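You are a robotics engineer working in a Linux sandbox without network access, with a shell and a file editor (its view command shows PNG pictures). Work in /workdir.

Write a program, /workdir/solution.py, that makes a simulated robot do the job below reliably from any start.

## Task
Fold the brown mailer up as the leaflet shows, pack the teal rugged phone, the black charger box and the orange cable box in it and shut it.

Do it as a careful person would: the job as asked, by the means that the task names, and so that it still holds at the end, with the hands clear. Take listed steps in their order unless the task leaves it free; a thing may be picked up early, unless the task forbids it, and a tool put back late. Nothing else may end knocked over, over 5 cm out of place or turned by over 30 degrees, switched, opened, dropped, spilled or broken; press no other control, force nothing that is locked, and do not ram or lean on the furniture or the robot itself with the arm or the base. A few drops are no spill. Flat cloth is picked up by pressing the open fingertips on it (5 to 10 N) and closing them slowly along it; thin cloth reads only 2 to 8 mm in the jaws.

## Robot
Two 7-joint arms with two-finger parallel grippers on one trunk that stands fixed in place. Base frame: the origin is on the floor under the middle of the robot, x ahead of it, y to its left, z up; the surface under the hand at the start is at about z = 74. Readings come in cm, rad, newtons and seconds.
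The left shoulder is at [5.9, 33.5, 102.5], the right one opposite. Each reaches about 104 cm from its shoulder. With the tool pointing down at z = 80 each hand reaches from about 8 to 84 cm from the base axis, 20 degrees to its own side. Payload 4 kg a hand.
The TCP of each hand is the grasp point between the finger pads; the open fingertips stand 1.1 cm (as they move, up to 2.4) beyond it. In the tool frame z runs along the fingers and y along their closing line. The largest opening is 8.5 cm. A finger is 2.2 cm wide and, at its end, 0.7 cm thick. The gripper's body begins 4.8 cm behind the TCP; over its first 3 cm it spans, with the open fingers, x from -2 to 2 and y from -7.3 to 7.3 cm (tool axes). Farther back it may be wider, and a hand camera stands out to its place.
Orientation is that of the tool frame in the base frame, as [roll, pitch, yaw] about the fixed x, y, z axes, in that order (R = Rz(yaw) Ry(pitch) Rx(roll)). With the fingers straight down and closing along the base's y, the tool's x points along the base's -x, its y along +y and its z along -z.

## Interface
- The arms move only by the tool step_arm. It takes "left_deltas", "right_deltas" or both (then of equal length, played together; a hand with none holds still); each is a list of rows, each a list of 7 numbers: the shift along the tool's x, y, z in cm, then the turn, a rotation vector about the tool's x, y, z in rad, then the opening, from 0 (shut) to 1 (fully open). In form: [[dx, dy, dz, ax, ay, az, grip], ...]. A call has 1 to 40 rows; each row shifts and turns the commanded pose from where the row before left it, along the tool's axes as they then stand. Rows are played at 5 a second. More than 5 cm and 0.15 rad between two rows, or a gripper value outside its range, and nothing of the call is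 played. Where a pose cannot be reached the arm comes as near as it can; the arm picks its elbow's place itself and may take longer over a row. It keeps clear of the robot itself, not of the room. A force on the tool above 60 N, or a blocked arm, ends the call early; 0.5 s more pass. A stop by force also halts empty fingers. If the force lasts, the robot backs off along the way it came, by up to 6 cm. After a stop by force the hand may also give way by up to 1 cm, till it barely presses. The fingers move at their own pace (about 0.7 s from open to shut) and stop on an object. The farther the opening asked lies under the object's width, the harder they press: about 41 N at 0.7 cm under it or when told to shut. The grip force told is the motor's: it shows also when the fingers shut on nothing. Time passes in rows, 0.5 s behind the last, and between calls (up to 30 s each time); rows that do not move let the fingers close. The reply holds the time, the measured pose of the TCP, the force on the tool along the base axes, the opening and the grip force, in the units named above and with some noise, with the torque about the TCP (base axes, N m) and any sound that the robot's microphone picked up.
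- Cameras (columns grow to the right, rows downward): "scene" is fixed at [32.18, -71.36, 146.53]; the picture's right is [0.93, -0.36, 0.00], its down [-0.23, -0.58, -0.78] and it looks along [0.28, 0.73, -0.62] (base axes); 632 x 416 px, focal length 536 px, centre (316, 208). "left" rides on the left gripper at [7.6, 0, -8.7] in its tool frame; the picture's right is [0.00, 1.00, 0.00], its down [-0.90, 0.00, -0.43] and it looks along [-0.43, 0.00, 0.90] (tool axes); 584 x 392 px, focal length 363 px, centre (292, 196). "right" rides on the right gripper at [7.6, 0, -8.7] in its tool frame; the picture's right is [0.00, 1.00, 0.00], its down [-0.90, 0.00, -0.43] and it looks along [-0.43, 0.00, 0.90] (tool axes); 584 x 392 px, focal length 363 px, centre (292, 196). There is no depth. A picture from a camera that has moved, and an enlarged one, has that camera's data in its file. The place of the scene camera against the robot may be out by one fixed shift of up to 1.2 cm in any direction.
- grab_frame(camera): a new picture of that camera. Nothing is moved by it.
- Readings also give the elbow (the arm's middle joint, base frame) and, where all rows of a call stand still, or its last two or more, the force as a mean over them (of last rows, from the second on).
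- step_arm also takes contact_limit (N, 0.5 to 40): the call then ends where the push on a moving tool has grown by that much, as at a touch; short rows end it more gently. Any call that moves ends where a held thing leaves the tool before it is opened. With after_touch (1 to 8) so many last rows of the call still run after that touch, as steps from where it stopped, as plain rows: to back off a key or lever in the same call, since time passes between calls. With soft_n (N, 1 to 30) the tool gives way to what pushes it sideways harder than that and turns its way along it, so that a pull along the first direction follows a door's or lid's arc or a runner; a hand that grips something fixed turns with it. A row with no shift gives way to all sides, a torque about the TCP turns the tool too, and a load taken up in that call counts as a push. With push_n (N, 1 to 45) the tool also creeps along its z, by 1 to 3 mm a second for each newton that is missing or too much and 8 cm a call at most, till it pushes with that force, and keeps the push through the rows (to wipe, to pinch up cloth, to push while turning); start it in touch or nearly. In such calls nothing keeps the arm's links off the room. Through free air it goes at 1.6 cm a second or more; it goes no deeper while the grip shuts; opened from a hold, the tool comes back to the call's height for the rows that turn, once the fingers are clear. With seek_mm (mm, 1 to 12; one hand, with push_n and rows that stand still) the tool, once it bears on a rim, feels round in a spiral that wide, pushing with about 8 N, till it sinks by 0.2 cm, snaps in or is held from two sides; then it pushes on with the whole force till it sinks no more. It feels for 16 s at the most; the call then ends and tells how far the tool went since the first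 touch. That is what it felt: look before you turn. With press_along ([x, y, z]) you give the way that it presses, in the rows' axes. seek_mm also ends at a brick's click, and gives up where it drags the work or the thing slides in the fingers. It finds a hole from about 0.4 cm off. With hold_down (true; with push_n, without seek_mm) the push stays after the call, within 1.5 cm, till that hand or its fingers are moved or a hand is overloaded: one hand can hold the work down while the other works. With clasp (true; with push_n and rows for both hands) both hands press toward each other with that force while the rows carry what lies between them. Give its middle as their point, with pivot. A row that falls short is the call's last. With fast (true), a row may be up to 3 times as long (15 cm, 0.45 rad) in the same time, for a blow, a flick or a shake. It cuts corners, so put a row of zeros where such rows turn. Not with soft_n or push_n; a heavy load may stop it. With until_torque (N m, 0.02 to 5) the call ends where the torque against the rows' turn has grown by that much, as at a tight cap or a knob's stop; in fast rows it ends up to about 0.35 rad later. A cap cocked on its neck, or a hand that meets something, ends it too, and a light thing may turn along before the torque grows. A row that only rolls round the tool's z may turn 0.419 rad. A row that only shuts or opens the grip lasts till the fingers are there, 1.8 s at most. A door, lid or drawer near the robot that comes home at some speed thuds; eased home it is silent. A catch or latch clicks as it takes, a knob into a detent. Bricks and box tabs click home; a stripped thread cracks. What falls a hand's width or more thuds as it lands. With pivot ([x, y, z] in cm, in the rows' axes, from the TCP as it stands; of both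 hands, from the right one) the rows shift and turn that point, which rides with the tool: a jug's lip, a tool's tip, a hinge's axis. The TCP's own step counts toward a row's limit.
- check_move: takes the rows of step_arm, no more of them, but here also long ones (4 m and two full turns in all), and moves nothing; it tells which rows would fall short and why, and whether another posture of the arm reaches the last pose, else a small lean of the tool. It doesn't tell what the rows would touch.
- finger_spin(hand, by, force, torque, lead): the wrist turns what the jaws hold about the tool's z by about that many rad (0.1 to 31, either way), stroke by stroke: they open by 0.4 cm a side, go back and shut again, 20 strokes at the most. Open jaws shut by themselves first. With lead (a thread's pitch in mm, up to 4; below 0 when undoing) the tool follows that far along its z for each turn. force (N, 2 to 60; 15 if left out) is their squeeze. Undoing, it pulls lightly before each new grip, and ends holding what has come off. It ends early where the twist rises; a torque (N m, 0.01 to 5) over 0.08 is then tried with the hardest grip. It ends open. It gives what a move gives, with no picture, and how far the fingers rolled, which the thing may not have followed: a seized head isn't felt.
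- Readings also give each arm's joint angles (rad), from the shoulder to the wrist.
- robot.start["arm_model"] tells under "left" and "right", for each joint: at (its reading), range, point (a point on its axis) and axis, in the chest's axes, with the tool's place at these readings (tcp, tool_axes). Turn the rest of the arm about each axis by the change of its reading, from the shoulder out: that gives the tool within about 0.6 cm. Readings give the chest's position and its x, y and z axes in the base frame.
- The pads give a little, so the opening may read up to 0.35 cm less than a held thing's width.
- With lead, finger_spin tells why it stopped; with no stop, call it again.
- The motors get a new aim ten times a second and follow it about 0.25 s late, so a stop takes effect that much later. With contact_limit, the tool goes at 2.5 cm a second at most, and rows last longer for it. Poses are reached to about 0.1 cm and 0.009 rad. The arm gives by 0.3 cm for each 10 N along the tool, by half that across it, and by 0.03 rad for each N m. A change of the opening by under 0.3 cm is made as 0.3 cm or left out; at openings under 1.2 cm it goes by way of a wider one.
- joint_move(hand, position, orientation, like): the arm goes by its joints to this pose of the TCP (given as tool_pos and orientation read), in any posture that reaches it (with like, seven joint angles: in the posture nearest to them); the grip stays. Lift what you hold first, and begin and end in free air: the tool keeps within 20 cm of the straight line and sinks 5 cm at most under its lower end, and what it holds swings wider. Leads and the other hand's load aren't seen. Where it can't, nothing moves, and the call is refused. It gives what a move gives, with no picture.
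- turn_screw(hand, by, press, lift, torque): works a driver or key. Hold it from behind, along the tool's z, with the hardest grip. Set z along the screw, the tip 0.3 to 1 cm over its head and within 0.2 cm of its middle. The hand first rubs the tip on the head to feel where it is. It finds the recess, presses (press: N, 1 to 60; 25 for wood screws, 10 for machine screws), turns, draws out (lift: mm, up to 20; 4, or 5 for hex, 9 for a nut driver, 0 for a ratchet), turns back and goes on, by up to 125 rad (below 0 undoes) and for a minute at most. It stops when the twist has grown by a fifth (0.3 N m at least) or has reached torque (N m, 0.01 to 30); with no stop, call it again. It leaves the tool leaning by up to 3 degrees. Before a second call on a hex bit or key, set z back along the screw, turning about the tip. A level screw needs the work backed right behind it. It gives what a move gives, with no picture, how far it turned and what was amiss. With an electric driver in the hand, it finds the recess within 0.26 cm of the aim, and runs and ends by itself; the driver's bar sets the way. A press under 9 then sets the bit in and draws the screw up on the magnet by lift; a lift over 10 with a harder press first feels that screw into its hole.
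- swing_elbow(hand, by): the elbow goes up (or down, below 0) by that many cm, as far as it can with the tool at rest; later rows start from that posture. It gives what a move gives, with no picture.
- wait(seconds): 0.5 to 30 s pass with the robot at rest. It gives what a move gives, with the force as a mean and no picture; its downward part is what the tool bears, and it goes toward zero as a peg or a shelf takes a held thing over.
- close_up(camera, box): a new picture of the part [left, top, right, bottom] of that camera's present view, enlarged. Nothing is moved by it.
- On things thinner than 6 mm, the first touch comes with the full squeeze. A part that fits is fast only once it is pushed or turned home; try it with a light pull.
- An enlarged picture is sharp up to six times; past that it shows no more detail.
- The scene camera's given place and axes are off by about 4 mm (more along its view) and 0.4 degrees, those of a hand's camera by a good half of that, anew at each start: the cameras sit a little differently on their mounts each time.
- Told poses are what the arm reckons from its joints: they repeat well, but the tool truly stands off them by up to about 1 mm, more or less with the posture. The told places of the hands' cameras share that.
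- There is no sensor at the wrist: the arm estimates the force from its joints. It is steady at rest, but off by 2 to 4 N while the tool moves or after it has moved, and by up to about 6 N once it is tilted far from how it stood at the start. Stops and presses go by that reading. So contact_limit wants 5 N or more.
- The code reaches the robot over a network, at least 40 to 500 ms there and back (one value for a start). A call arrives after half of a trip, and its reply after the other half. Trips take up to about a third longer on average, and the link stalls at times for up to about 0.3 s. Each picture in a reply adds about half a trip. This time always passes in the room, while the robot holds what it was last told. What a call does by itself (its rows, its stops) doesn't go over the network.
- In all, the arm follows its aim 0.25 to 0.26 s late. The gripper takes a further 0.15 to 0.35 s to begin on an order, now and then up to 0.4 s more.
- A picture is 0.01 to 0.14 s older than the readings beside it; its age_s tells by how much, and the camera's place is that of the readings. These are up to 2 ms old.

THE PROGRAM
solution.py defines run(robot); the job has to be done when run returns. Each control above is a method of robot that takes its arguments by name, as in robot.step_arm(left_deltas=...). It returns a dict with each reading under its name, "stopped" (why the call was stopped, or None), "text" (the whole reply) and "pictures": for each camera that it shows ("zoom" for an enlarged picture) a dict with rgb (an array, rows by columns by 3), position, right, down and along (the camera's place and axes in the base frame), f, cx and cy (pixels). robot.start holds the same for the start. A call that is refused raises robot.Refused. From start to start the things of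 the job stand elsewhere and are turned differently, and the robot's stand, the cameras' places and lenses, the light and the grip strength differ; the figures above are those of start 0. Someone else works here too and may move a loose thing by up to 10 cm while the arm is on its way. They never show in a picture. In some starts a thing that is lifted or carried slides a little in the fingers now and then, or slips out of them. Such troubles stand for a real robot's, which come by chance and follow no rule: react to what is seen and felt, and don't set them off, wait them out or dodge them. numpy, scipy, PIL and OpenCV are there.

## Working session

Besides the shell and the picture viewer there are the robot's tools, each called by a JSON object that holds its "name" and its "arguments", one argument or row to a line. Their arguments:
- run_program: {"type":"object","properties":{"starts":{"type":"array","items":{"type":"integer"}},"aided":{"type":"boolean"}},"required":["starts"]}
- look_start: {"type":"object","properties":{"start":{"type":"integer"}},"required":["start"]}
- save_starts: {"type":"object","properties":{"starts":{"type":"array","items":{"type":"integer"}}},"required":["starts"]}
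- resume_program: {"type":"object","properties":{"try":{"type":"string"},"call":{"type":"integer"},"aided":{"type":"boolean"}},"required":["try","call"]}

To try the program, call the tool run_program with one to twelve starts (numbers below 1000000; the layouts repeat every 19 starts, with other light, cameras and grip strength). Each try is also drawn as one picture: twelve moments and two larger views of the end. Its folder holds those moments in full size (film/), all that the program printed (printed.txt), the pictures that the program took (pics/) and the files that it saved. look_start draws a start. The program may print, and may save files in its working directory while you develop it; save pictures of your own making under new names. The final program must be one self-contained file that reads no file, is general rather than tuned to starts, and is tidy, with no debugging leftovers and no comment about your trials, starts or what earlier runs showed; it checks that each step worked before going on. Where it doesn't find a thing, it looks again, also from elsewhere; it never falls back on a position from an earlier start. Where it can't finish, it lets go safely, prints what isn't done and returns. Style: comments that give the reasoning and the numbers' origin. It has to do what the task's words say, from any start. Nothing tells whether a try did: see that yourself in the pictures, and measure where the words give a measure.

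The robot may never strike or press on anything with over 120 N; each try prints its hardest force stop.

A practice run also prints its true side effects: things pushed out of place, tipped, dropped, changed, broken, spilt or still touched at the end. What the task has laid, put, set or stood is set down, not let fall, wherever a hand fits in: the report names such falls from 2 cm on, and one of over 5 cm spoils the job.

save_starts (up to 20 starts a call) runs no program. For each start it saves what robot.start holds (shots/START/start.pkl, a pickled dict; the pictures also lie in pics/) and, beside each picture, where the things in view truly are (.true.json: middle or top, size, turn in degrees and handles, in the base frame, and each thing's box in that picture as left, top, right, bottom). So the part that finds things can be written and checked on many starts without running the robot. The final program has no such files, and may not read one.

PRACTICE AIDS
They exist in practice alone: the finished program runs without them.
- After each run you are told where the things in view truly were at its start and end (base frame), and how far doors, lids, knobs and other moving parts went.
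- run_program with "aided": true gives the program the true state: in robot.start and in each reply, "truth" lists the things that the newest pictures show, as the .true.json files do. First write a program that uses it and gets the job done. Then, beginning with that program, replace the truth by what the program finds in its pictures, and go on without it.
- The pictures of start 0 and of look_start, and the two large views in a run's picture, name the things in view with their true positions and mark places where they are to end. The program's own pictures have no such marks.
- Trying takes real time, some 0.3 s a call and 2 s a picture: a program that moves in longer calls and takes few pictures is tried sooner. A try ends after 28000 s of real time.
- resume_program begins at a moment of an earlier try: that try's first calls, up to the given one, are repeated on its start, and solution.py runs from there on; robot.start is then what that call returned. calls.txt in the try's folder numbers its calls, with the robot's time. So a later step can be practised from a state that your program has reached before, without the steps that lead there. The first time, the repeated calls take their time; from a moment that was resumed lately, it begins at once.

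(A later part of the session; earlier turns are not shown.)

```bash
cd /workdir; cat dev/lib.py; cat dev/steps.py; cat dev/e4.py
```

```text
import numpy as np, cv2
from scipy.spatial.transform import Rotation as Rot
np.set_printoptions(precision=2,suppress=True,linewidth=200)
A=lambda *v: np.array(v,float)
def unit(v):
    v=np.asarray(v,float); return v/np.linalg.norm(v)
def rot(axis,deg): return Rot.from_rotvec(unit(axis)*np.radians(deg)).as_matrix()
def ori(z,x):
    z=unit(z); x=np.asarray(x,float); x=unit(x-z*(x@z)); return np.column_stack([x,np.cross(z,x),z])
def reach(g):
    return np.sqrt(5.75**2-(g*8.5/2-0.57)**2)-3.3
SH={'left inner wall':'Li','left wall top':'Lt','left outer wall':'Lo','right inner wall':'Ri','right wall top':'Rt','right outer wall':'Ro','front wall':'F','back wall':'B','lid':'lid','tuck flap':'tuck','left front ear':'Lfe','left back ear':'Lbe','right front ear':'Rfe','right back ear':'Rbe','left lid wing':'Lw','right lid wing':'Rw'}
class Bot:
    def __init__(s,robot):
        s.robot=robot; s.mute=[]; s.r=robot.start; s.cmd={}; s.g={}; s.n=0
        for h in('left','right'): s.sync(h); s.g[h]=min(1,max(0,s.r[h+'_gripper_width']/8.5))
        s.o=A(0,0,74); s.M=np.eye(3); s.T={}; s.take(s.r)
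        if 'scene' not in (s.r.get('pictures') or {}): s.scene=s.call('grab_frame',camera='scene')['pictures']['scene']
    def take(s,r):
        s.fresh=set()
        for t in r.get('truth',[]): s.T[t['name']]=t; s.fresh.add(t['name'])
    def frame(s,x,y,yaw): s.o=A(x,y,74); s.M=rot((0,0,1),yaw)
    def true_frame(s):
        t=s.T['brown mailer']; s.frame(t['centre'][0],t['centre'][1],t['yaw'])
    def meas(s,h): return A(*s.r[h+'_tool_pos']),Rot.from_euler('xyz',s.r[h+'_orientation']).as_matrix()
    def sync(s,h): s.cmd[h]=s.meas(h)
    def P(s,tip,R,g=0,off=(0,0,0)):
        """pose of TCP in base frame from tip place in mailer frame; off: point in the tool frame relative to the tip middle"""
        Rw=s.M@R
        return (s.o+s.M@A(*tip)-Rw@(A(0,0,reach(g))+A(*off)),Rw,g)
    def tip(s,h,cmd=False):
        p,R=s.cmd[h] if cmd else s.meas(h); return s.M.T@(p+R[:,2]*reach(s.r[h+'_gripper_width']/8.5)-s.o)
    def F(s,h): return s.M.T@A(*s.r[h+'_ft_force'])
    def call(s,name,**k):
        r=getattr(s.robot,name)(**k); s.n+=1; s.take(r)
        if name in('step_arm','joint_move'):
            import json; open('log.jsonl','a').write(json.dumps([name,k,{x:r[x] for x in r if x.endswith(('joint angles','tool_pos','orientation','stopped'))}])+'\n')
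        if 'left_tool_pos' in r: s.r=r
        return r
    def go(s,left=None,right=None,v=4.5,w=.14,hold=0,**k):
        W={h:(x if isinstance(x,list) else [x]) for h,x in(('left',left),('right',right)) if x is not None}
        m=max(len(x) for x in W.values())
        for h in W: W[h]=W[h]+[W[h][-1]]*(m-len(W[h]))
        cur={h:s.cmd[h] for h in W}; rows={h:[] for h in W}; poses={h:[] for h in W}
        for i in range(m):
            d={h:(W[h][i][0]-cur[h][0],Rot.from_matrix(cur[h][1].T@W[h][i][1]).as_rotvec()) for h in W}
            n=max(int(max(np.linalg.norm(a)/v,np.linalg.norm(b)/w)-1e-6)+1 for a,b in d.values())
            for h in W:
                p,R=cur[h]; a,b=d[h]
                for j in range(n):
                    rows[h].append([float(x) for x in (*(R.T@a/n),*(b/n),W[h][i][2])]); p=p+a/n; R=R@Rot.from_rotvec(b/n).as_matrix(); poses[h].append((p,R))
                cur[h]=(p,R)
        for h in W:
            rows[h]+=[[0]*6+[rows[h][-1][6]]]*hold; poses[h]+=[poses[h][-1]]*hold
        N=len(next(iter(rows.values())))
        for a in range(0,N,40):
            r=s.call('step_arm',**{h+'_deltas':rows[h][a:a+40] for h in W},**k)
            for h in W: s.cmd[h]=poses[h][min(a+40,N)-1]; s.g[h]=rows[h][min(a+40,N)-1][6]
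            notes=[l for l in r['text'].split('\n') if not l.startswith(('t:','left_','right_','chest','left joints','right joints'))]
            notes=[l[:150] for l in notes if 'as much as was asked' not in l and not l.startswith('stops so far')]
            if notes: print('   NOTE',s.n,notes)
            if r['stopped'] or 'push_n' in k or any('reach' in l for l in notes):
                for h in W: s.sync(h)
                if r['stopped']: return False
        return True
    def shift(s,h,d,g=None,**k):
        p,R=s.cmd[h]; return s.go(**{h:(p+s.M@A(*d),R,s.g[h] if g is None else g)},**k)
    def press(s,h,n,rows=3,**k):
        r=s.call('step_arm',**{h+'_deltas':[[0]*6+[s.g[h]]]*rows},push_n=n,press_along=[float(x) for x in s.cmd[h][1].T@A(0,0,-1)],**k); s.sync(h); return r
    def pad(s,pt,R,g,out):
        """pose that puts the tip edge of the pad on the side `out` at pt"""
        sg=np.sign(R[:,1]@A(*out)); return s.P(pt,R,g,off=(0,sg*g*4.25,0))
    def pin(s,h,xy,R,g=0,n=25):
        s.go(**{h:s.P((*xy,1.2),R,g)})
        s.shift(h,(0,0,-1.5),v=.25,contact_limit=6)
        s.press(h,n,hold_down=True)
    def rep(s,tag='',hands=('left','right')):
        a=' '.join(f"{v}={s.T['brown mailer '+k]['now']:.0f}" for k,v in SH.items() if v not in s.mute and 'brown mailer '+k in s.fresh and abs(s.T['brown mailer '+k]['now'])>0.5)
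        m=s.T.get('brown mailer')
        mm='' if m is None else f"M{s.M.T@(A(*m['centre'])-s.o)} {m['yaw']:.0f}/{m['tilt']:.0f}"
        print(f"#{s.n} {tag}",*[f"{h[0].upper()}{s.tip(h)} F{np.round(s.F(h),1)}" for h in hands],mm,a)
    def snap(s,pt=(0,0,3),span=40,cam='scene'):
        c=s.robot.start['pictures']['scene'] if not hasattr(s,'scene') else s.scene
        d=s.o+s.M@A(*pt)-c['position']; z=d@c['along']; u=c['cx']+c['f']*(d@c['right'])/z; v=c['cy']+c['f']*(d@c['down'])/z
        w=c['f']*span/z/2; h=w*416/632
        u=np.clip(u,w,632-w); v=np.clip(v,h,416-h)
        return s.call('close_up',camera='scene',box=[int(u-w),int(v-h),int(u+w),int(v+h)])
class Hinge:
    """a crease: point o on it, u = direction of the flat panel, n = its inner normal"""
    def __init__(s,o,u,n=(0,0,1)): s.o=A(*o); s.u=unit(u); s.n=unit(n)
    def dir(s,th): t=np.radians(th); return s.u*np.cos(t)+s.n*np.sin(t)
    def nor(s,th): return s.dir(th+90)
    def at(s,th,r,d=.15): return s.o+s.dir(th)*r-s.nor(th)*d
def lift(b,h,H,L,cam,g=.6,tilt=.12,pre=1.0,top=40):
    R=ori(A(0,0,-1)-tilt*H.u,cam); P=lambda p:b.pad(p,R,g,H.u)
    e=H.o*A(1,1,0)+H.u*L
    b.go(**{h:[P(e+H.u*.8+A(0,0,3)),P(e+H.u*.7+A(0,0,.6))]})
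    b.shift(h,(0,0,-1.2),v=.2,contact_limit=5)
    z0=.6+(b.cmd[h][0]-P(e+A(0,0,.6))[0])[2]
    path=[P(e-H.u*pre+A(0,0,z0))]*2
    for t in (3,6,10,15,22,30,40):
        if t<=top: path.append(P(H.o*A(1,1,0)+H.dir(t)*(L-pre)+A(0,0,z0+pre*np.sin(np.radians(t))*.6)))
    b.go(**{h:path},v=.6)
    return R
UP=A(0,0,1); SIDE={'left':-1,'right':1}
def swing(z):
    ax=np.cross(-UP,z); n=np.linalg.norm(ax)
    return np.zeros(3) if n<1e-9 else ax/n*np.arctan2(n,-z[2])
def away(h,p): return np.arctan2(p[1]+SIDE[h]*33.5,p[0]-6)
def heading(R):
    x=Rot.from_rotvec(-swing(R[:,2])).apply(R[:,0]); return np.arctan2(x[1],x[0])
def near(a,ref): return ref+(a-ref+np.pi)%(2*np.pi)-np.pi
def turn_path(b,h,a,c):
    """poses from a to c, turning the way that keeps the camera off the shoulder"""
    h0=near(heading(a[1]),away(h,a[0])); h1=near(heading(c[1]),away(h,c[0]))
    if abs(h0-away(h,a[0]))>2.7: h0=near(h0,away(h,a[0])+SIDE[h]*b.r[h+'_joint angles'][6])
    s0,s1=swing(a[1][:,2]),swing(c[1][:,2])
    n=int(max(np.linalg.norm(c[0]-a[0])/4.5,(abs(h1-h0)+np.linalg.norm(s1-s0))/.14))+1; out=[]
    for t in np.arange(1,n+1)/n:
        k=h0+t*(h1-h0)
        out.append((a[0]+t*(c[0]-a[0]),Rot.from_rotvec(s0+t*(s1-s0)).as_matrix()@ori(-UP,(np.cos(k),np.sin(k),0)),c[2]))
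    return out
def via(b,h,*poses):
    a=b.cmd[h]; out=[]
    for c in poses: out+=turn_path(b,h,a,c); a=c
    return out
def above(b,h,dz,g=None):
    return (b.cmd[h][0]+UP*dz,b.cmd[h][1],b.g[h] if g is None else g)
def lift(b,h,H,L,cam,g=.6,tilt=.12,pre=1.0,top=42):
    R=ori(A(0,0,-1)-tilt*H.u,cam); P=lambda p:b.pad(p,R,g,H.u)
    e=H.o*A(1,1,0)+H.u*L
    b.go(**{h:via(b,h,P(e+H.u*.8+A(0,0,9)),P(e+H.u*.7+A(0,0,.6)))})
    b.shift(h,(0,0,-1.2),v=.2,contact_limit=5)
    z0=.6+(b.cmd[h][0]-P(e+A(0,0,.6))[0])[2]
    b.go(**{h:P(e-H.u*pre+A(0,0,z0-.12))},v=.6)
    path=[P(H.o*A(1,1,0)+H.dir(t)*(L-pre)+A(0,0,z0+pre*np.sin(np.radians(t))*.6)) for t in (3,6,10,15,21,28,35,42) if t<=top]
    return R,path
def joints(b,h): print('   q',h,b.r[h+'_joint angles'],b.r[h+'_elbow'])
PARK=A(-0.9,0.5,-1.13,1.71,0.48,1.26,0.2)
def park(b,h):
    p,R,_,_=Arm(b.robot.start,h).fk(PARK)
    b.call('joint_move',hand=h,position=[float(x) for x in p],orientation=[float(x) for x in Rot.from_matrix(R).as_euler('xyz')],like=[float(x) for x in PARK]); b.sync(h)
    q=A(*b.r[h+'_joint angles'])
    if abs(q-PARK).max()>.05: print('PARK',q)
HAND={-1:'left',1:'right'}
def hold_R(s): return ori((-.35*s,0,-1),(s,0,0))
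def pin(b,s,xy,R=None,other=None,n=32):
    h=HAND[s]; R=hold_R(s) if R is None else R
    p=b.P((*xy,.3),R)
    b.go(**{h:via(b,h,(p[0]-p[1][:,2]*11,p[1],0))},**(other or {}))
    b.pin(h,xy,R,n=n)
def unpin(b,s,to=(14,-3,16)):
    h=HAND[s]; p,R=b.cmd[h]
    b.go(**{h:[(p-R[:,2]*9,R,0),b.P((to[0]*s,to[1],to[2]),b.M.T@R)]}); b.sync(h)
def tip_against(b,pt,R,n,g=0,side=0):
    """fingers whose tip touches, at pt, a face with outward normal n"""
    return b.P(pt+R[:,0]*1.1*np.clip(n@R[:,0]*4,-1,1)+R[:,1]*.75*np.clip(n@R[:,1]*4,-1,1),R)
def front_wall(b,top=146):
    R2=ori((-0.32,0.12,-1),(-1,0,0)); g=.6
    H=Hinge((3.5,-5.91,.15),(0,-1,0))
    R,path=lift(b,'right',H,6.15,(-1,0,0))
    b.go(right=path); b.rep('42',['right'])
    b.go(right=[b.pad((3.5,-12.8,3.4),R,g,H.u),b.pad((7,-12.8,.7),R2,g,H.u)]); b.rep('off',['right']); b.true_frame()
    H.o[0]=7
    at=lambda t:b.pad(H.at(t,5.8)+R2[:,2]*1.0 if t<=90 else H.at(t,4.8),R2,g,H.u)
    b.go(right=[at(t) for t in (14,22,30,42,56,72,90,105,120,132,140,top)],hold=25); b.rep('top',['right'])
    b.go(right=[at(t) for t in (135,120,100,90)]+[b.pad((7,-7.2,5),R2,g,H.u),b.pad((8,-7.2,9),R2,g,H.u)]); b.rep('rel',['right'])
def ear_pose(b,s,f,th,ph,be,g,d=2.8,r=3.0,pad=False):
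    W=Hinge((9.48*s,5.91*f,.15),(0,f,0)); E=Hinge(W.at(th,r,0),(s,0,0),W.nor(th))
    be=np.radians(be); R=ori(-(np.cos(be)*E.dir(ph)+np.sin(be)*W.dir(th)),W.dir(th))
    return b.pad(E.at(ph,d),R,g,-E.nor(ph)) if pad else b.P(E.at(ph,d,0),R,g)
def back_wall(b,top=144):
    H=Hinge((9.48,8.6,.15),(1,0,0))
    R,path=lift(b,'right',H,5.32,(0,1,0)); b.rep('in',['right'])
    b.go(right=path); b.rep('ear',['right'])
    R2=b.M.T@ear_pose(b,1,1,0,75,30,0)[1]; g=.5
    at=lambda t:b.pad(H.at(t,5.0)+R2[:,2]*1.0,R2,g,H.u)
    b.go(right=[b.pad((15.6,8.6,3),R,g,H.u),b.pad((15.3,8.3,1.0),R2,g,H.u)]+[at(t) for t in (22,30,42,56,70)]); b.rep('up',['right'])
    b.go(right=[ear_pose(b,1,1,0,75,30,.3,3.8,pad=True),ear_pose(b,1,1,0,75,30,.2,pad=True)]); b.rep('slid',['right'])
    b.go(right=ear_pose(b,1,1,0,75,30,0),hold=3); b.rep('pinch',['right']); print(b.r['right_gripper_width'])
    unpin(b,-1,(24,-3,18))
    b.call('grab_frame',camera='scene')
    b.go(right=[ear_pose(b,1,1,t,p,30,0) for t,p in ((10,70),(20,62),(30,54),(45,42),(60,30),(75,18),(90,8),(105,-2),(120,-10),(135,-16),(top,-18))],hold=20); b.rep('top',['right'])
    joints(b,'right'); b.snap((0,0,5),50); b.rep()
    b.go(right=[ear_pose(b,1,1,t,p,30,0) for t,p in ((130,-14),(115,-6),(100,0),(85,5))])
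    b.go(right=ear_pose(b,1,1,85,5,30,.4),hold=2)
    b.go(right=ear_pose(b,1,1,85,5,30,.4,d=8,r=6))
    b.snap((0,0,5),50); b.rep('out',[])
def ears(b,s,top=160,more=1.2):
    h=HAND[s]
    for f in (1,-1):
        R=ori((-.65*s,.35,-1) if f>0 else (-.15*s,0,-1),(s,0,0)); E=Hinge((9.48*s,5.91*f,3.4),(s,0,0),(0,-f,0))
        at=lambda t,r=4.0:tip_against(b,E.at(t,r)+A(0,f*more*max(0,t-100)/60,0),R,-E.nor(t))
        b.go(**{h:via(b,h,b.P((19*s,6*f,9),R),b.P((17*s,9.5*f,3.4),R))+[at(-35)]+[at(t) for t in (0,20,40,60,80,100,120,140,152,top)]},hold=10); b.rep('ear',[h])
        e=at(112)
        b.go(**{h:[at(t) for t in (145,125,112)]+[(e[0]-e[1][:,2]*6,e[1],0)]})
    b.rep('ears',[])
def erect(b,s):
    h=HAND[s]; R=ori((-.15*s,0,-1),(s,0,0))
    b.go(**{h:[b.P(p,R) for p in ((7*s,-11,9),(7*s,-10.5,4.5),(7*s,-6.6,4.5),(7*s,-9,5),(12*s,-9,10))]}); b.rep('front up',[h])
    R=ori((-.7*s,-.1,-1),(s,0,0))
    b.go(**{h:[b.P(p,R) for p in ((19*s,0,13),(18*s,15,13),(12*s,15,13),(12*s,8,13),(12*s,5.5,13))]}); b.rep('back up',[h])
    b.go(**{h:[b.P(p,R) for p in ((12*s,8.5,13),(19*s,8.5,13))]}); b.snap((0,0,5),50); b.rep('erect',[])
def side_lift(b,s):
    h=HAND[s]; H1=Hinge((9.83*s,0,.15),(s,0,0)); H2=Hinge((16.47*s,0,.15),(s,0,0)); g=.6
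    R,path=lift(b,h,H2,6.28,(0,-1,0)); b.rep('in',[h])
    b.go(**{h:path}); b.rep('42',[h])
    b.go(**{h:[b.pad((23.6*s,0,3),R,g,H1.u),b.pad((23.6*s,0,.15),R,g,H1.u)]}); b.rep('off',[h])
    C=lambda t,p:H1.o+H1.dir(t)*6.64+H1.dir(t+p)*6.28-H1.nor(t+p)*.15
    at=lambda t,p,d=.9:b.pad(C(t,p)-H1.dir(t+p)*.3+R[:,2]*d,R,g,H1.u)
    b.go(**{h:[at(0,10),at(0,20),at(3,32),at(12,36),at(25,36)]}); b.rep('25',[h])
    b.go(**{h:[at(40,34),at(55,30,1.2),at(70,25,1.5),at(86,20,1.5)]}); b.rep('86',[h]); b.snap((8*s,0,5),40)
    b.go(**{h:[at(70,15,1.5),at(55,5,1.5),b.pad((21*s,0,9),R,g,H1.u),b.pad((22*s,0,13),R,g,H1.u)]}); b.rep('rel',[h])
def side_roll(b,s):
    h=HAND[s]; R=ori((0,.08,-1),(0,-1,0)); g=.73; inn=A(-s,0,0)
    P=lambda x,z,g=g:b.pad((x*s,-.3,z),R,g,inn)
    b.go(**{h:[P(22,13),P(21.5,7.5),P(19,7.5),P(17,9),P(14,10.5),P(10.8,11)]})
    b.go(**{h:[P(9.3,10.7),P(7.7,9.8),P(6.5,8.4),P(6,6.9)]})
    b.go(**{h:[P(6.1,5.5),P(6.3,4.2),P(6.4,3),P(6.4,1.8),P(6.4,.7)]}); b.rep('down',[h])
    for gg in (.5,.35,.25,.17,0):
        b.go(**{h:b.P((9.5*s,-.3,.7),R,gg)},hold=2); b.rep(f'shut {gg} {b.r[h+"_gripper_width"]} {b.r[h+"_finger_force"]}',[h])
    b.go(**{h:b.P((9.5*s,-.3,.8),R,.3)},hold=2); b.rep('open',[h])
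    b.go(**{h:b.P((9.5*s,-.3,12),R,.3)}); b.rep('out',[h])
def seat(b,s):
    h=HAND[s]; R=ori((0,.05,-1),(0,-1,0))
    b.go(**{h:via(b,h,b.P((9.45*s,-.5,12),R),b.P((9.45*s,-.5,7.6),R))})
    b.shift(h,(0,0,-1.6),v=.25,contact_limit=6); b.rep('touch',[h])
    for n in (12,20,30):
        r=b.press(h,n); b.rep(f"{n} {r.get('heard')}",[h])
    b.go(**{h:[b.P((9.45*s,-.5,10),R),b.P((22*s,-5,16),R)]}); b.sync(h)
def pack(b,h,name,to,cam):
    b.call('grab_frame',camera='scene'); t=b.T[name]; print(name in b.fresh,t['centre'],t['yaw']); w,l,H=t['size']; c=A(*t['centre']); a=np.radians(t['yaw']+90); x=A(np.cos(a),np.sin(a),0)
    aw=away(h,c); x=x*np.sign(x@A(np.cos(aw),np.sin(aw),0))
    R=ori(-UP,x); g=min(1,(w+2)/8.5); gw=w/8.5; dz=max(H-1.1,.8)
    at=lambda z,g:(A(c[0],c[1],74+z+reach(gw)),R,g)
    b.go(**{h:via(b,h,at(14,g),at(dz,g))}); b.go(**{h:at(dz,(w-1)/8.5)},hold=4); print(name,b.r[h+'_gripper_width'],b.r[h+'_finger_force'])
    g=b.g[h]; R2=ori(-UP,cam); F0=b.F(h)
    b.go(**{h:at(dz+3,g)},hold=4); print('weight',F0,b.F(h))
    put=lambda z,d=(0,0):(b.P((to[0]+d[0],to[1]+d[1],z+dz),R2,gw)[0],b.M@R2,g)
    b.go(**{h:via(b,h,at(dz+8.5,g),put(8.5,(23*SIDE[h]-to[0],-5)),put(8.5,(0,-4)),put(7,(0,-1.5)),put(3.5),put(to[2]+.8))}); b.rep('in',[h])
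    b.shift(h,(0,0,-1.4),v=.2,contact_limit=6); b.rep('down',[h])
    b.shift(h,(0,0,.1),g=(w+.6)/8.5,hold=4); b.shift(h,(0,0,5),v=2); b.shift(h,(0,-1.5,3)); b.shift(h,(0,-4,2)); b.rep('up',[h])
    b.shift(h,(24*SIDE[h],0,1)); b.call('grab_frame',camera='scene'); t=b.T[name]; print(b.M.T@(A(*t['centre'])-b.o),t['yaw'],t['tilt'])
def lid(b):
    B=b.T['brown mailer back wall']['now']; L=b.T['brown mailer lid']['now']
    return Hinge(Hinge((0,5.91,.15),(0,1,0)).at(B,6.3,0),(0,1,0)),B+L
def wing(b,s,top=150,hold=15):
    h=HAND[s]; o=HAND[-s]; H,a=lid(b); u=H.dir(a); n=H.nor(a)
    R=R0=ori(-u+A(.15*s,0,0),(-s,0,0)); at=lambda r,g:b.P(H.at(a,r,0)+A(-1*s,0,0),R0,g)
    b.go(**{o:via(b,o,b.P((-18*s,4,28),R,.7),at(20,.7))+[at(10.3,.7)]}); b.go(**{o:at(10.3,0)},hold=4); b.rep(f'hold {b.r[o+"_gripper_width"]}',[o])
    W=Hinge(H.at(a,7,0)+A(8.7*s,0,0),(s,0,0),n); R=ori((-s,.1,-.7),(s,0,0))
    P=lambda t,r=4.:b.P(W.at(t,r,.15)-W.nor(t)*.75*abs(W.nor(t)@R[:,1]),R)
    b.go(**{h:via(b,h,b.P(W.at(-25,12)+A(0,0,4),R))+[P(t) for t in (-35,0,20,40,60,80,100,120,135,top)]},hold=hold); b.rep('top',[h,o]); b.snap((0,0,10),50); joints(b,h)
    b.go(**{h:[P(t) for t in (135,115,95)]+[b.P(W.at(95,4)+A(17*s,0,8),R)]})
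    b.go(**{o:at(10.3,.4)},hold=2); b.go(**{o:[at(20,.4),b.P((-18*s,4,28),b.M.T@b.cmd[o][1],.4)]}); park(b,h); park(b,o); b.snap((0,0,10),50); b.rep('wing',[])
def flap_pose(b,s,a,th,g,r=3.2,x=6.3,be=80):
    H=Hinge((0,5.95,6.45),(0,1,0)); F=Hinge(H.at(a,11.44,0),H.dir(a),H.nor(a)); be=np.radians(be)
    R=ori(-(np.cos(be)*F.dir(th)+np.sin(be)*A(s,0,0)),-F.dir(th))
    return b.P(F.at(th,r,0)+A(x*s,0,0),R,g)
def backstop(b):
    R=ori((.72,-.28,-.65),(0,1,0))
    b.go(left=via(b,'left',b.P((-20,9,14),R),b.P((-10,9,5),R))+[b.P((-4.5,8,3),R),b.P((-4.5,7.3,3),R)]); b.rep('stop',['left'])
def flap(b,a,top=103):
    h='right'; P=lambda *x,**k:flap_pose(b,1,*x,**k)
    b.go(right=via(b,h,P(a,0,.7,r=4,x=16))+[P(a,0,.7)]); b.go(right=P(a,0,0),hold=4); b.rep(f'hold {b.r[h+"_gripper_width"]}',[h])
    b.go(right=[P(a+(122-a)*t/top,t,0) for t in np.linspace(0,top,9)[1:]],hold=5); b.rep('top'); joints(b,h); b.snap((0,0,10),50)
    b.go(right=[P(103,55,0)]); b.go(right=P(103,55,.3),hold=2); b.go(right=[P(103,55,.3,r=3,x=15),P(90,0,.3,r=4,x=20)]); park(b,h); b.snap((0,0,10),50); b.rep('flap',[])
def shut(b):
    H=Hinge((-3,5.95,6.45),(0,1,0)); R=ori((-.2,.2,-1),(1,0,0)); g=.85; h='right'
    def at(al,th,r=4.2):
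        a=180-al; F=Hinge(H.at(a,11.44,0),H.dir(a),H.nor(a)); return b.pad(F.at(th,r),R,g,(0,-1,0))
    al=77; th=55
    p=at(al,th); b.go(right=via(b,h,(p[0]+A(0,-12,6),p[1],g),(p[0]+UP*4,p[1],g))+[p]); b.rep('touch',[h])
    b.go(right=[at(a,t) for a,t in ((65,60),(55,62),(45,66),(38,75))],v=1.5); b.rep('38',[h])
    b.go(right=[at(a,t) for a,t in ((35,90),(33,100),(31,109))],v=1); b.rep('31',[h]); b.snap((0,0,8),40)
    b.go(right=[at(a,t) for a,t in ((27,109),(23,108))],v=.6); b.rep('23',[h]); b.snap((0,0,8),40)
    Q=lambda y,z,R=R:b.pad((-3,y,z),R,g,(0,-1,0))
    b.go(right=[Q(-5.6,6.6),Q(-6.4,6.5)],v=.6); b.rep('off',[h])
    for z in (5.9,5.4,5.1): b.go(right=Q(-6.5,z),v=.4); b.rep(z,[h])
    b.go(right=Q(-6.5,9),v=1); b.rep('up',[h]); b.snap((0,0,8),40)
    R=ori((-.2,0,-1),(1,0,0))
    b.go(right=[b.P((-2,-4,11),R,0),b.P((0,-4,9.5),R)]); b.shift(h,(0,0,-3.5),v=.4,contact_limit=10); b.rep('press',[h]); b.press(h,15,rows=35); b.rep('held',[h])
    b.shift(h,(0,0,3),v=.4); b.rep('rel',[h]); b.go(right=b.P((18,-4,15),R),left=b.P((-20,10,14),b.M.T@b.cmd['left'][1])); b.call('wait',seconds=10); b.snap((0,0,5),40); b.rep('end',[])
def run(robot):
    b=Bot(robot); b.true_frame()
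    pin(b,-1,(-1,3),other=dict(right=via(b,'right',b.P((3.5,-13,10),ori((0,0,-1),(-1,0,0)),.6)))); b.true_frame(); b.rep('pin')
    front_wall(b); b.true_frame(); back_wall(b)
    b.true_frame(); pin(b,-1,(-3,-1)); b.true_frame(); b.rep('pin')
    ears(b,1)
    unpin(b,-1,(19,0,12))
    b.true_frame(); pin(b,1,(3,-1)); b.true_frame(); b.rep('pin')
    ears(b,-1)
    erect(b,-1); b.true_frame(); side_lift(b,-1); b.true_frame(); side_roll(b,-1)
```

```bash
cd /workdir; cat dev/e10.py; cat dev/e12.py; cat dry.py; cat dev/last.sh; cat mont.py
```

```text
def wall_pin(b,s,n=20):
    h=HAND[s]; R=ori((-.55*s,0,-1),(s,0,0)); R=R@rot((0,0,1),0)
    P=lambda z,x=9.45:b.P((x*s,-1,z),R,0,off=(-1.1,0,0))
    b.go(**{h:via(b,h,P(14,18),P(9,10))+[P(7.4)]}); b.shift(h,(0,0,-1.5),v=.25,contact_limit=6); b.press(h,n,hold_down=True); b.rep('pinned',[h])
def lid_grip(b,s,a,r,g,th=0,be=18):
    H=Hinge((0,5.95,6.45),(0,1,0)); F=Hinge(H.at(a,11.44,0),H.dir(a),H.nor(a)); be=np.radians(be)
    R=ori(-(np.cos(be)*F.dir(th)+np.sin(be)*A(s,0,0)),(s,0,0))
    return b.P(F.at(th,r,0)+A(1.5*s,0,0),R,g)
def wing2(b,s,a,top=158,hold=20):
    h=HAND[s]; o=HAND[-s]; H=Hinge((0,5.95,6.45),(0,1,0)); u=H.dir(a); n=H.nor(a)
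    at=lambda r,g:lid_grip(b,-s,a,r,g)
    b.go(**{o:via(b,o,b.P((-18*s,4,28),b.M.T@at(0,0)[1],.7),at(8,.7))+[at(-1,.7)]}); b.go(**{o:at(-1,0)},hold=4); b.rep(f'hold {b.r[o+"_gripper_width"]}',[o])
    W=Hinge(H.at(a,6.5,0)+A(8.7*s,0,0),(s,0,0),n); R=ori((-s,.1,-.7),(s,0,0))
    P=lambda t,r=4.:b.P(W.at(t,r,.15)-W.nor(t)*.75*abs(W.nor(t)@R[:,1]),R)
    b.go(**{h:via(b,h,b.P(W.at(-25,12)+A(0,0,4),R))+[P(t) for t in (-35,0,20,40,60,80,100,120,135,148,top)]},hold=hold); b.rep('top',[h,o])
    b.go(**{h:[P(t) for t in (148,135,115,95)]+[b.P(W.at(95,4)+A(12*s,0,5),R)]}); b.snap((0,0,10),50); b.rep('wing',[])
def fork(b,al,th,r=3.6,g=.85,X=1):
    H=Hinge((X,5.95,6.45),(0,1,0)); a=180-al; F=Hinge(H.at(a,11.44,0),H.dir(a),H.nor(a)); p=F.at(th,r)
    o=H.at(a,0); u=H.dir(a); w=g*8.5; t=(p-o)@u; d=np.linalg.norm(p-o-t*u); q=o+u*(t-np.sqrt(w*w-d*d)); y=unit(q-p)
    return p,y
def fork_pose(b,p,y,g=.85):
    z=np.cross(y,A(1,0,0)); z=z*np.sign(-z[2]); return b.pad(p,ori(z+A(-.2,0,0),(1,0,0)),g,-y)
def shut2(b,al=80,th=45):
    h='right'; g=.85; y0=unit((0,1,.25))
    def at(al,th,r=3.6,y=None):
        p,yy=fork(b,al,th,r); return fork_pose(b,p,y0 if yy[2]<y0[2] else yy) if y is None else fork_pose(b,p,y)
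    p=at(al,th,y=y0); b.go(right=via(b,h,(p[0]+b.M@A(0,-2,4),p[1],g))+[p]); b.rep('touch',[h])
    b.go(right=[at(a,t,y=y0) for a,t in ((68,52),(55,58),(45,64))],v=1.5); b.rep('45',[h]); b.snap((0,0,8),40); b.rep('',[])
    for a,t in ((38,75),(35,90),(32,102),(29,109),(25,109),(21,107)):
        p,y=fork(b,a,t); print(np.round(y,2),end=' ')
        b.go(right=fork_pose(b,p,y),v=1); b.rep(f'{a} {t}',[h])
    b.snap((0,0,8),40); b.rep('',[])
    H=Hinge((1,5.95,6.45),(0,1,0))
    Q=lambda al,r:fork_pose(b,H.at(180-al,r)-y*g*8.5,y)
    for a,r in ((19,5.5),(14,6.5),(8,7.5),(3,8),(0,8),(-1,8)):
        b.go(right=Q(a,r),v=.6); b.rep(f'{a} {b.r.get("heard")}',[h])
    b.call('wait',seconds=6); b.rep('held',[h])
    b.shift(h,(0,0,1),v=.3); b.rep('rel',[h]); b.shift(h,(0,0,5),v=1); b.rep('rel',[h]); b.shift(h,(12,0,5)); b.snap((0,0,5),40); b.rep('',[])
def run(robot):
    b=Bot(robot); b.call('grab_frame',camera='scene'); b.true_frame()
    b.mute='Li Lt Lo Ro B F Lfe Lbe Rfe Rbe Ri Rt'.split(); a=81
    wing2(b,-1,a); b.true_frame(); wall_pin(b,-1)
    G=lambda *x,**k:lid_grip(b,1,*x,**k); h='right'
    b.go(right=G(a,-1,.25),hold=2); b.go(right=G(a,2,.25)); b.go(right=G(a,2,0),hold=3)
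    b.go(right=[G(a,2,0,t) for t in (15,30,45,60,75)],hold=3); b.rep('bent'); joints(b,h)
    b.go(right=[G(a+3,2,0,55),G(a+8,2,0,36)]); b.go(right=G(a+8,2,.5,36),hold=2); b.go(right=G(a+8,8,.5,36)); b.snap((0,0,10),50); b.rep('flap',[]); b.true_frame()
    shut2(b,90,36)
    b.shift('left',(0,0,3)); b.shift('left',(-10,0,5)); b.call('wait',seconds=10); b.snap((0,0,5),40); b.rep('end',[])
def wall_pin(b,s,n=20):
    h=HAND[s]; R=ori((-.55*s,0,-1),(s,0,0)); R=R@rot((0,0,1),0)
    P=lambda z,x=9.45:b.P((x*s,-1,z),R,0,off=(-1.1,0,0))
    b.go(**{h:via(b,h,P(14,18),P(9,10))+[P(7.4)]}); b.shift(h,(0,0,-1.5),v=.25,contact_limit=6); b.press(h,n,hold_down=True); b.rep('pinned',[h])
def lid_grip(b,s,a,r,g,th=0,be=18):
    H=Hinge((0,5.95,6.45),(0,1,0)); F=Hinge(H.at(a,11.44,0),H.dir(a),H.nor(a)); be=np.radians(be)
    R=ori(-(np.cos(be)*F.dir(th)+np.sin(be)*A(s,0,0)),(s,0,0))
    return b.P(F.at(th,r,0)+A(1.5*s,0,0),R,g)
def wing2(b,s,a,top=158,hold=20):
    h=HAND[s]; o=HAND[-s]; H=Hinge((0,5.95,6.45),(0,1,0)); u=H.dir(a); n=H.nor(a)
    at=lambda r,g:lid_grip(b,-s,a,r,g)
    b.go(**{o:via(b,o,b.P((-18*s,4,28),b.M.T@at(0,0)[1],.7),at(8,.7))+[at(-1,.7)]}); b.go(**{o:at(-1,0)},hold=4); b.rep(f'hold {b.r[o+"_gripper_width"]}',[o])
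    W=Hinge(H.at(a,6.5,0)+A(8.7*s,0,0),(s,0,0),n); R=ori((-s,.1,-.7),(s,0,0))
    P=lambda t,r=4.:b.P(W.at(t,r,.15)-W.nor(t)*.75*abs(W.nor(t)@R[:,1]),R)
    b.go(**{h:via(b,h,b.P(W.at(-25,12)+A(0,0,4),R))+[P(t) for t in (-35,0,20,40,60,80,100,120,135,148,top)]},hold=hold); b.rep('top',[h,o])
    b.go(**{h:[P(t) for t in (148,135,115,95)]+[b.P(W.at(95,4)+A(12*s,0,5),R)]}); b.snap((0,0,10),50); b.rep('wing',[])

def shut3(b,a0=98,X=-1.5,r=3.6):
    h='right'; H=Hinge((X,5.95,6.45),(0,1,0))
    def pt(al,th,r=r): a=180-al; return Hinge(H.at(a,11.44,0),H.dir(a),H.nor(a)).at(th,r)
    def Rt(t): return ori((-.2,np.tan(np.radians(t)),-1),(1,0,0))
    def F(p,t,g): return b.pad(p,Rt(t),g,(0,-1,0))
    def fork(al,th,g,gap=0):
        p=pt(al,th); a=180-al; o=H.at(a,0,.15+gap); u=H.dir(a); w=g*8.5+.7; t=(p-o)@u; d=np.linalg.norm(p-o-t*u); y=o+u*(t-np.sqrt(w*w-d*d))-p
        return F(p,np.degrees(np.arctan2(y[2],y[1])),g)
    g=.85; t0=36
    th=lambda al:t0+9*(a0-al)/(a0-32)
    back=lambda al:pt(al,th(al))+A(0,.75*np.clip((al-th(al)+5)/20,0,1),0)
    b.go(right=via(b,h,F(back(a0)+A(1,2,5),0,g),F(back(a0)+A(0,1.5,0),0,g)))
    b.go(right=[F(back(a),0,g) for a in (95,90,80,70,60,50,40,32)],v=2.5); b.rep('32',[h])
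    for a,t in ((32,60),(32,75),(32,90),(32,100)):
        b.go(right=F(pt(a,t),0,g),v=.7); b.rep(f'{a} {t}',[h])
    for a,t,gap in ((31,112,.2),(25,111,0),(20,108,0)):
        b.go(right=fork(a,t,g,gap),v=.7); b.rep(f'{a} {t}',[h])
    b.snap((0,0,8),40)
    p,R,_=b.cmd[h]+(0,); y=R[:,1]*np.sign(R[:,1]@b.M[:,1])
    b.go(right=(p-y*.64+R[:,2]*(reach(g)-reach(1)),R,1),hold=2); b.rep('opened',[h])
    Q=lambda al,rr:b.pad(H.at(180-al,rr),b.M.T@R,1,(0,1,0))
    for a,rr in ((15,4.8),(8,5.6),(3,6.5),(0,7)):
        b.go(right=Q(a,rr),v=.5); b.rep(f'{a} {b.r.get("heard")}',[h])
    b.shift(h,(0,0,1),v=.3); b.rep('rel',[h]); b.shift(h,(0,0,4),v=1); b.rep('rel',[h])
    b.go(right=[F(A(0,-4,12),0,0)]); b.shift(h,(0,0,-7),v=.5,contact_limit=10); b.rep('press',[h]); b.press(h,15,rows=35); b.rep(f'held {b.r.get("heard")}',[h])
    b.shift(h,(0,0,3),v=.4); b.rep('rel',[h]); b.shift(h,(12,0,8)); b.snap((0,0,5),40); b.rep('',[])
def run(robot):
    b=Bot(robot); b.call('grab_frame',camera='scene'); b.true_frame()
    b.mute='Li Lt Lo Ro B F Lfe Lbe Rfe Rbe Ri Rt'.split(); a=81
    wing2(b,-1,a); b.true_frame(); wall_pin(b,-1,35); b.mute+=['Lw','Rw']
    G=lambda *x,**k:lid_grip(b,1,*x,**k); h='right'
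    b.go(right=G(a,-1,.25),hold=2); b.go(right=G(a,2,.25)); b.go(right=G(a,2,0),hold=3)
    b.go(right=[G(a-t/9,2,0,t) for t in (15,30,45,60,75)],hold=3); b.rep('bent'); joints(b,h)
    b.go(right=[G(a-4,2,0,55),G(a-1,2,0,36)]); b.go(right=G(a-1,2,.4,36),hold=2); b.go(right=G(a-1,8,.4,36)); b.snap((0,0,10),50); b.rep('flap',[]); b.true_frame()
    shut3(b,102)
    b.shift('left',(0,0,3)); b.shift('left',(-10,0,5)); b.call('wait',seconds=10); b.snap((0,0,5),40); b.rep('end',[])
"""kinematic dry run of solution.py: hand-hand clearance, wrist reach, lowest point"""
import sys,pickle,numpy as np,importlib.util
from scipy.spatial import cKDTree
from scipy.spatial.transform import Rotation as Rot
exec(open('dev/lib.py').read()); exec(open('dev/kin.py').read())
def reach(g): return np.sqrt(5.75**2-(g*8.5/2-0.57)**2)-3.3
def box(x0,x1,y0,y1,z0,z1,st=1.0):
    f=lambda a,b:np.linspace(a,b,max(2,int(abs(b-a)/st)+2)); return np.stack(np.meshgrid(f(x0,x1),f(y0,y1),f(z0,z1)),-1).reshape(-1,3)
_c={}
def cloud(g):
    g=round(g,1)
    if g in _c: return _c[g]
    t=reach(g); w=g*4.25; P=[]
    for s in(-1,1):
        P+=[box(-1.1,1.1,s*w,s*(w+.75),t-3.75,t),box(-1.95,1.95,s*w,s*(w+3.1),t-5.6,t-4.6),box(-1.95,1.95,0,s*(6+1.3*g),-7.5,-5.0)]
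    a=np.linspace(0,6.28,20)
    for z in np.arange(-31,-6.5,1.5): r=3.75 if z>-11 else 4.6; P.append(np.c_[r*np.cos(a),r*np.sin(a),z+0*a])
    P+=[box(6.2,9,-1.4,1.4,-10.2,-7.2),box(4,8.5,-4.5,4.5,-20,-14,1.5),box(-6.5,-4,-2.5,2.5,-16,-11,1.5)]
    _c[g]=np.vstack(P); return _c[g]
class Fake:
    class Refused(Exception): pass
    def __init__(s,x,y,yaw):
        s.start=pickle.load(open('shots/16/start.pkl','rb')); s.n=0; s.t=0
        s.truth=[dict(name='brown mailer',centre=[x,y,74.1],yaw=yaw,tilt=0)]; s.start['truth']=s.truth
        s.arm={h:Arm(s.start,h) for h in('left','right')}; s.q={h:(PARK.copy() if "park" in sys.argv else s.arm[h].q0.copy()) for h in s.arm}
        for h in s.arm: p,R,_,_=s.arm[h].fk(s.q[h]); s.start[h+"_tool_pos"]=list(p); s.start[h+"_orientation"]=list(Rot.from_matrix(R).as_euler("xyz")); s.start[h+"_joint angles"]=list(s.q[h])
        s.truth+=[dict(name='brown mailer back wall',now=89),dict(name='brown mailer lid',now=-8)]
        s.P={h:[np.array(s.start[h+'_tool_pos']),Rot.from_euler('xyz',s.start[h+'_orientation']).as_matrix(),1.] for h in('left','right')}
    def pts(s,h): p,R,g=s.P[h]; return p+cloud(g)@R.T
    def reply(s,stopped=None):
        r=dict(s.start); r.update(text='',stopped=stopped,truth=s.truth,t=s.t)
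        for h,(p,R,g) in s.P.items(): r[h+'_tool_pos']=list(p); r[h+'_orientation']=list(Rot.from_matrix(R).as_euler('xyz')); r[h+'_gripper_width']=max(.36,g*8.5); r[h+'_mean force']=[0,0,0]; r[h+'_joint angles']=list(np.round(s.q[h],2))
        return r
    def step_arm(s,left_deltas=None,right_deltas=None,**k):
        s.n+=1; D={h:d for h,d in(('left',left_deltas),('right',right_deltas)) if d}; dm=99; wr={h:[99,0] for h in D}; low=99; st=None; err=0; mar={h:(9,0) for h in D}; am=99; jump=0; el=999
        for i in range(len(next(iter(D.values())))):
            s.t+=.2
            for h,d in D.items():
                p,R,g=s.P[h]; row=np.array(d[i]); s.P[h]=[p+R@row[:3],R@Rot.from_rotvec(row[3:6]).as_matrix(),row[6]]
                p,R,g=s.P[h]; w=np.linalg.norm(p-30.9*R[:,2]-[5.9,33.5 if h=='left' else -33.5,102.5]); wr[h]=[min(wr[h][0],w),max(wr[h][1],w)]
                q,e=s.arm[h].ik(s.q[h],(p,R)); jump=max(jump,abs(q-s.q[h]).max()); s.q[h]=q; err=max(err,e); m=np.minimum(q-s.arm[h].lo,s.arm[h].hi-q); mar[h]=min(mar[h],(m.min(),m.argmin()+1))
                low=min(low,s.pts(h)[np.abs(cloud(g)[:,2]-reach(g))>4,2].min()-74)
                if 'contact_limit' in k and s.pts(h)[:,2].min()<74.05: st='touch'
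            dm=min(dm,cKDTree(s.pts('left')).query(s.pts('right'),distance_upper_bound=8)[0].min())
            am=min(am,s.gap()); el=min(el,*[s.arm[h].fk(s.q[h])[2][3:6,2].min() for h in D])
            if st: break
        s.t+=.8; bad=[]
        if dm<2.5: bad.append(f'hands {dm:.1f}')
        if low<1.2: bad.append(f'low {low:.1f}')
        if err>3e-3: bad.append(f'SHORT {err:.3f}')
        if am<12: bad.append(f'arms {am:.1f}')
        if el<87: bad.append(f'elbow {el:.0f}')
        if jump>.6: bad.append(f'jump {jump:.1f}')
        for h,(a,c) in mar.items():
            if a<.1: bad.append(f'{h} j{c} {a:.2f}')
        if bad: sys.stderr.write(f'call {s.n} t={s.t:.0f} {[f.f_code.co_name for f in stack()][2:5]}: {bad}\n')
        return s.reply(st)
    def gap(s):
        P=[]
        for h in s.arm:
            p,R,pts,_=s.arm[h].fk(s.q[h]); k=[pts[1],pts[3],pts[5],p-R[:,2]*14]; P.append(np.vstack([np.linspace(a,c,12) for a,c in zip(k,k[1:])]))
        return cKDTree(P[0]).query(P[1])[0].min()
    def joint_move(s,hand,position,orientation,like):
        s.n+=1; s.t+=3; h=hand; R=Rot.from_euler('xyz',orientation).as_matrix(); q,e=s.arm[h].ik(like,(A(*position),R)); q0=s.q[h]; p0=s.P[h][0]; dev=0; sink=0; am=99; xm=0
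        for t in np.linspace(0,1,21):
            s.q[h]=q0+t*(q-q0); p=s.arm[h].fk(s.q[h])[0]; dev=max(dev,np.linalg.norm(p-np.linspace(p0,position,30),axis=1).min()); sink=max(sink,min(p0[2],position[2])-p[2]); am=min(am,s.gap())
        s.P[h][:2]=A(*position),R
        if dev>8 or sink>2 or am<12 or e>3e-3: sys.stderr.write(f'call {s.n} joint_move {h} {[f.f_code.co_name for f in stack()][1:4]} dev {dev:.0f} sink {sink:.0f} arms {am:.0f} from {q0}\n')
        return s.reply()
    def wait(s,seconds): s.n+=1; s.t+=seconds; return s.reply()
    def grab_frame(s,**k): return s.reply()
    close_up=grab_frame
def stack():
    f=sys._getframe(2); o=[]
    while f: o.append(f); f=f.f_back
    return o
if __name__=='__main__':
    import io,contextlib
    sp=importlib.util.spec_from_file_location('sol','solution.py'); m=importlib.util.module_from_spec(sp); sp.loader.exec_module(m)
    f=Fake(*[float(a) for a in sys.argv[1:4]])
    with contextlib.redirect_stdout(io.StringIO()): m.run(f)
    print('time',round(f.t),'calls',f.n)
#!/bin/bash
cd /workdir; date; d=$(ls -dt runs/* | head -1); echo $d; python3 mont.py ${1:-3} ${2:-0.8} $(ls $d/pics/*.png | grep -v /000_)
import sys
from PIL import Image, ImageDraw
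def mont(files,out,cols=3,scale=1):
    ims=[Image.open(f).convert('RGB') for f in files]
    w=int(max(i.width for i in ims)*scale);h=int(max(i.height for i in ims)*scale)
    W=Image.new('RGB',(w*cols,h*((len(ims)+cols-1)//cols)))
    for k,(im,f) in enumerate(zip(ims,files)):
        im=im.resize((int(im.width*scale),int(im.height*scale)),Image.LANCZOS)
        ImageDraw.Draw(im).text((3,3),f.split('/')[-1],fill=(255,0,0))
        W.paste(im,((k%cols)*w,(k//cols)*h))
    W.save(out)
if __name__=='__main__':
    mont(sys.argv[3:],'/tmp/m.png',int(sys.argv[1]),float(sys.argv[2]))
```

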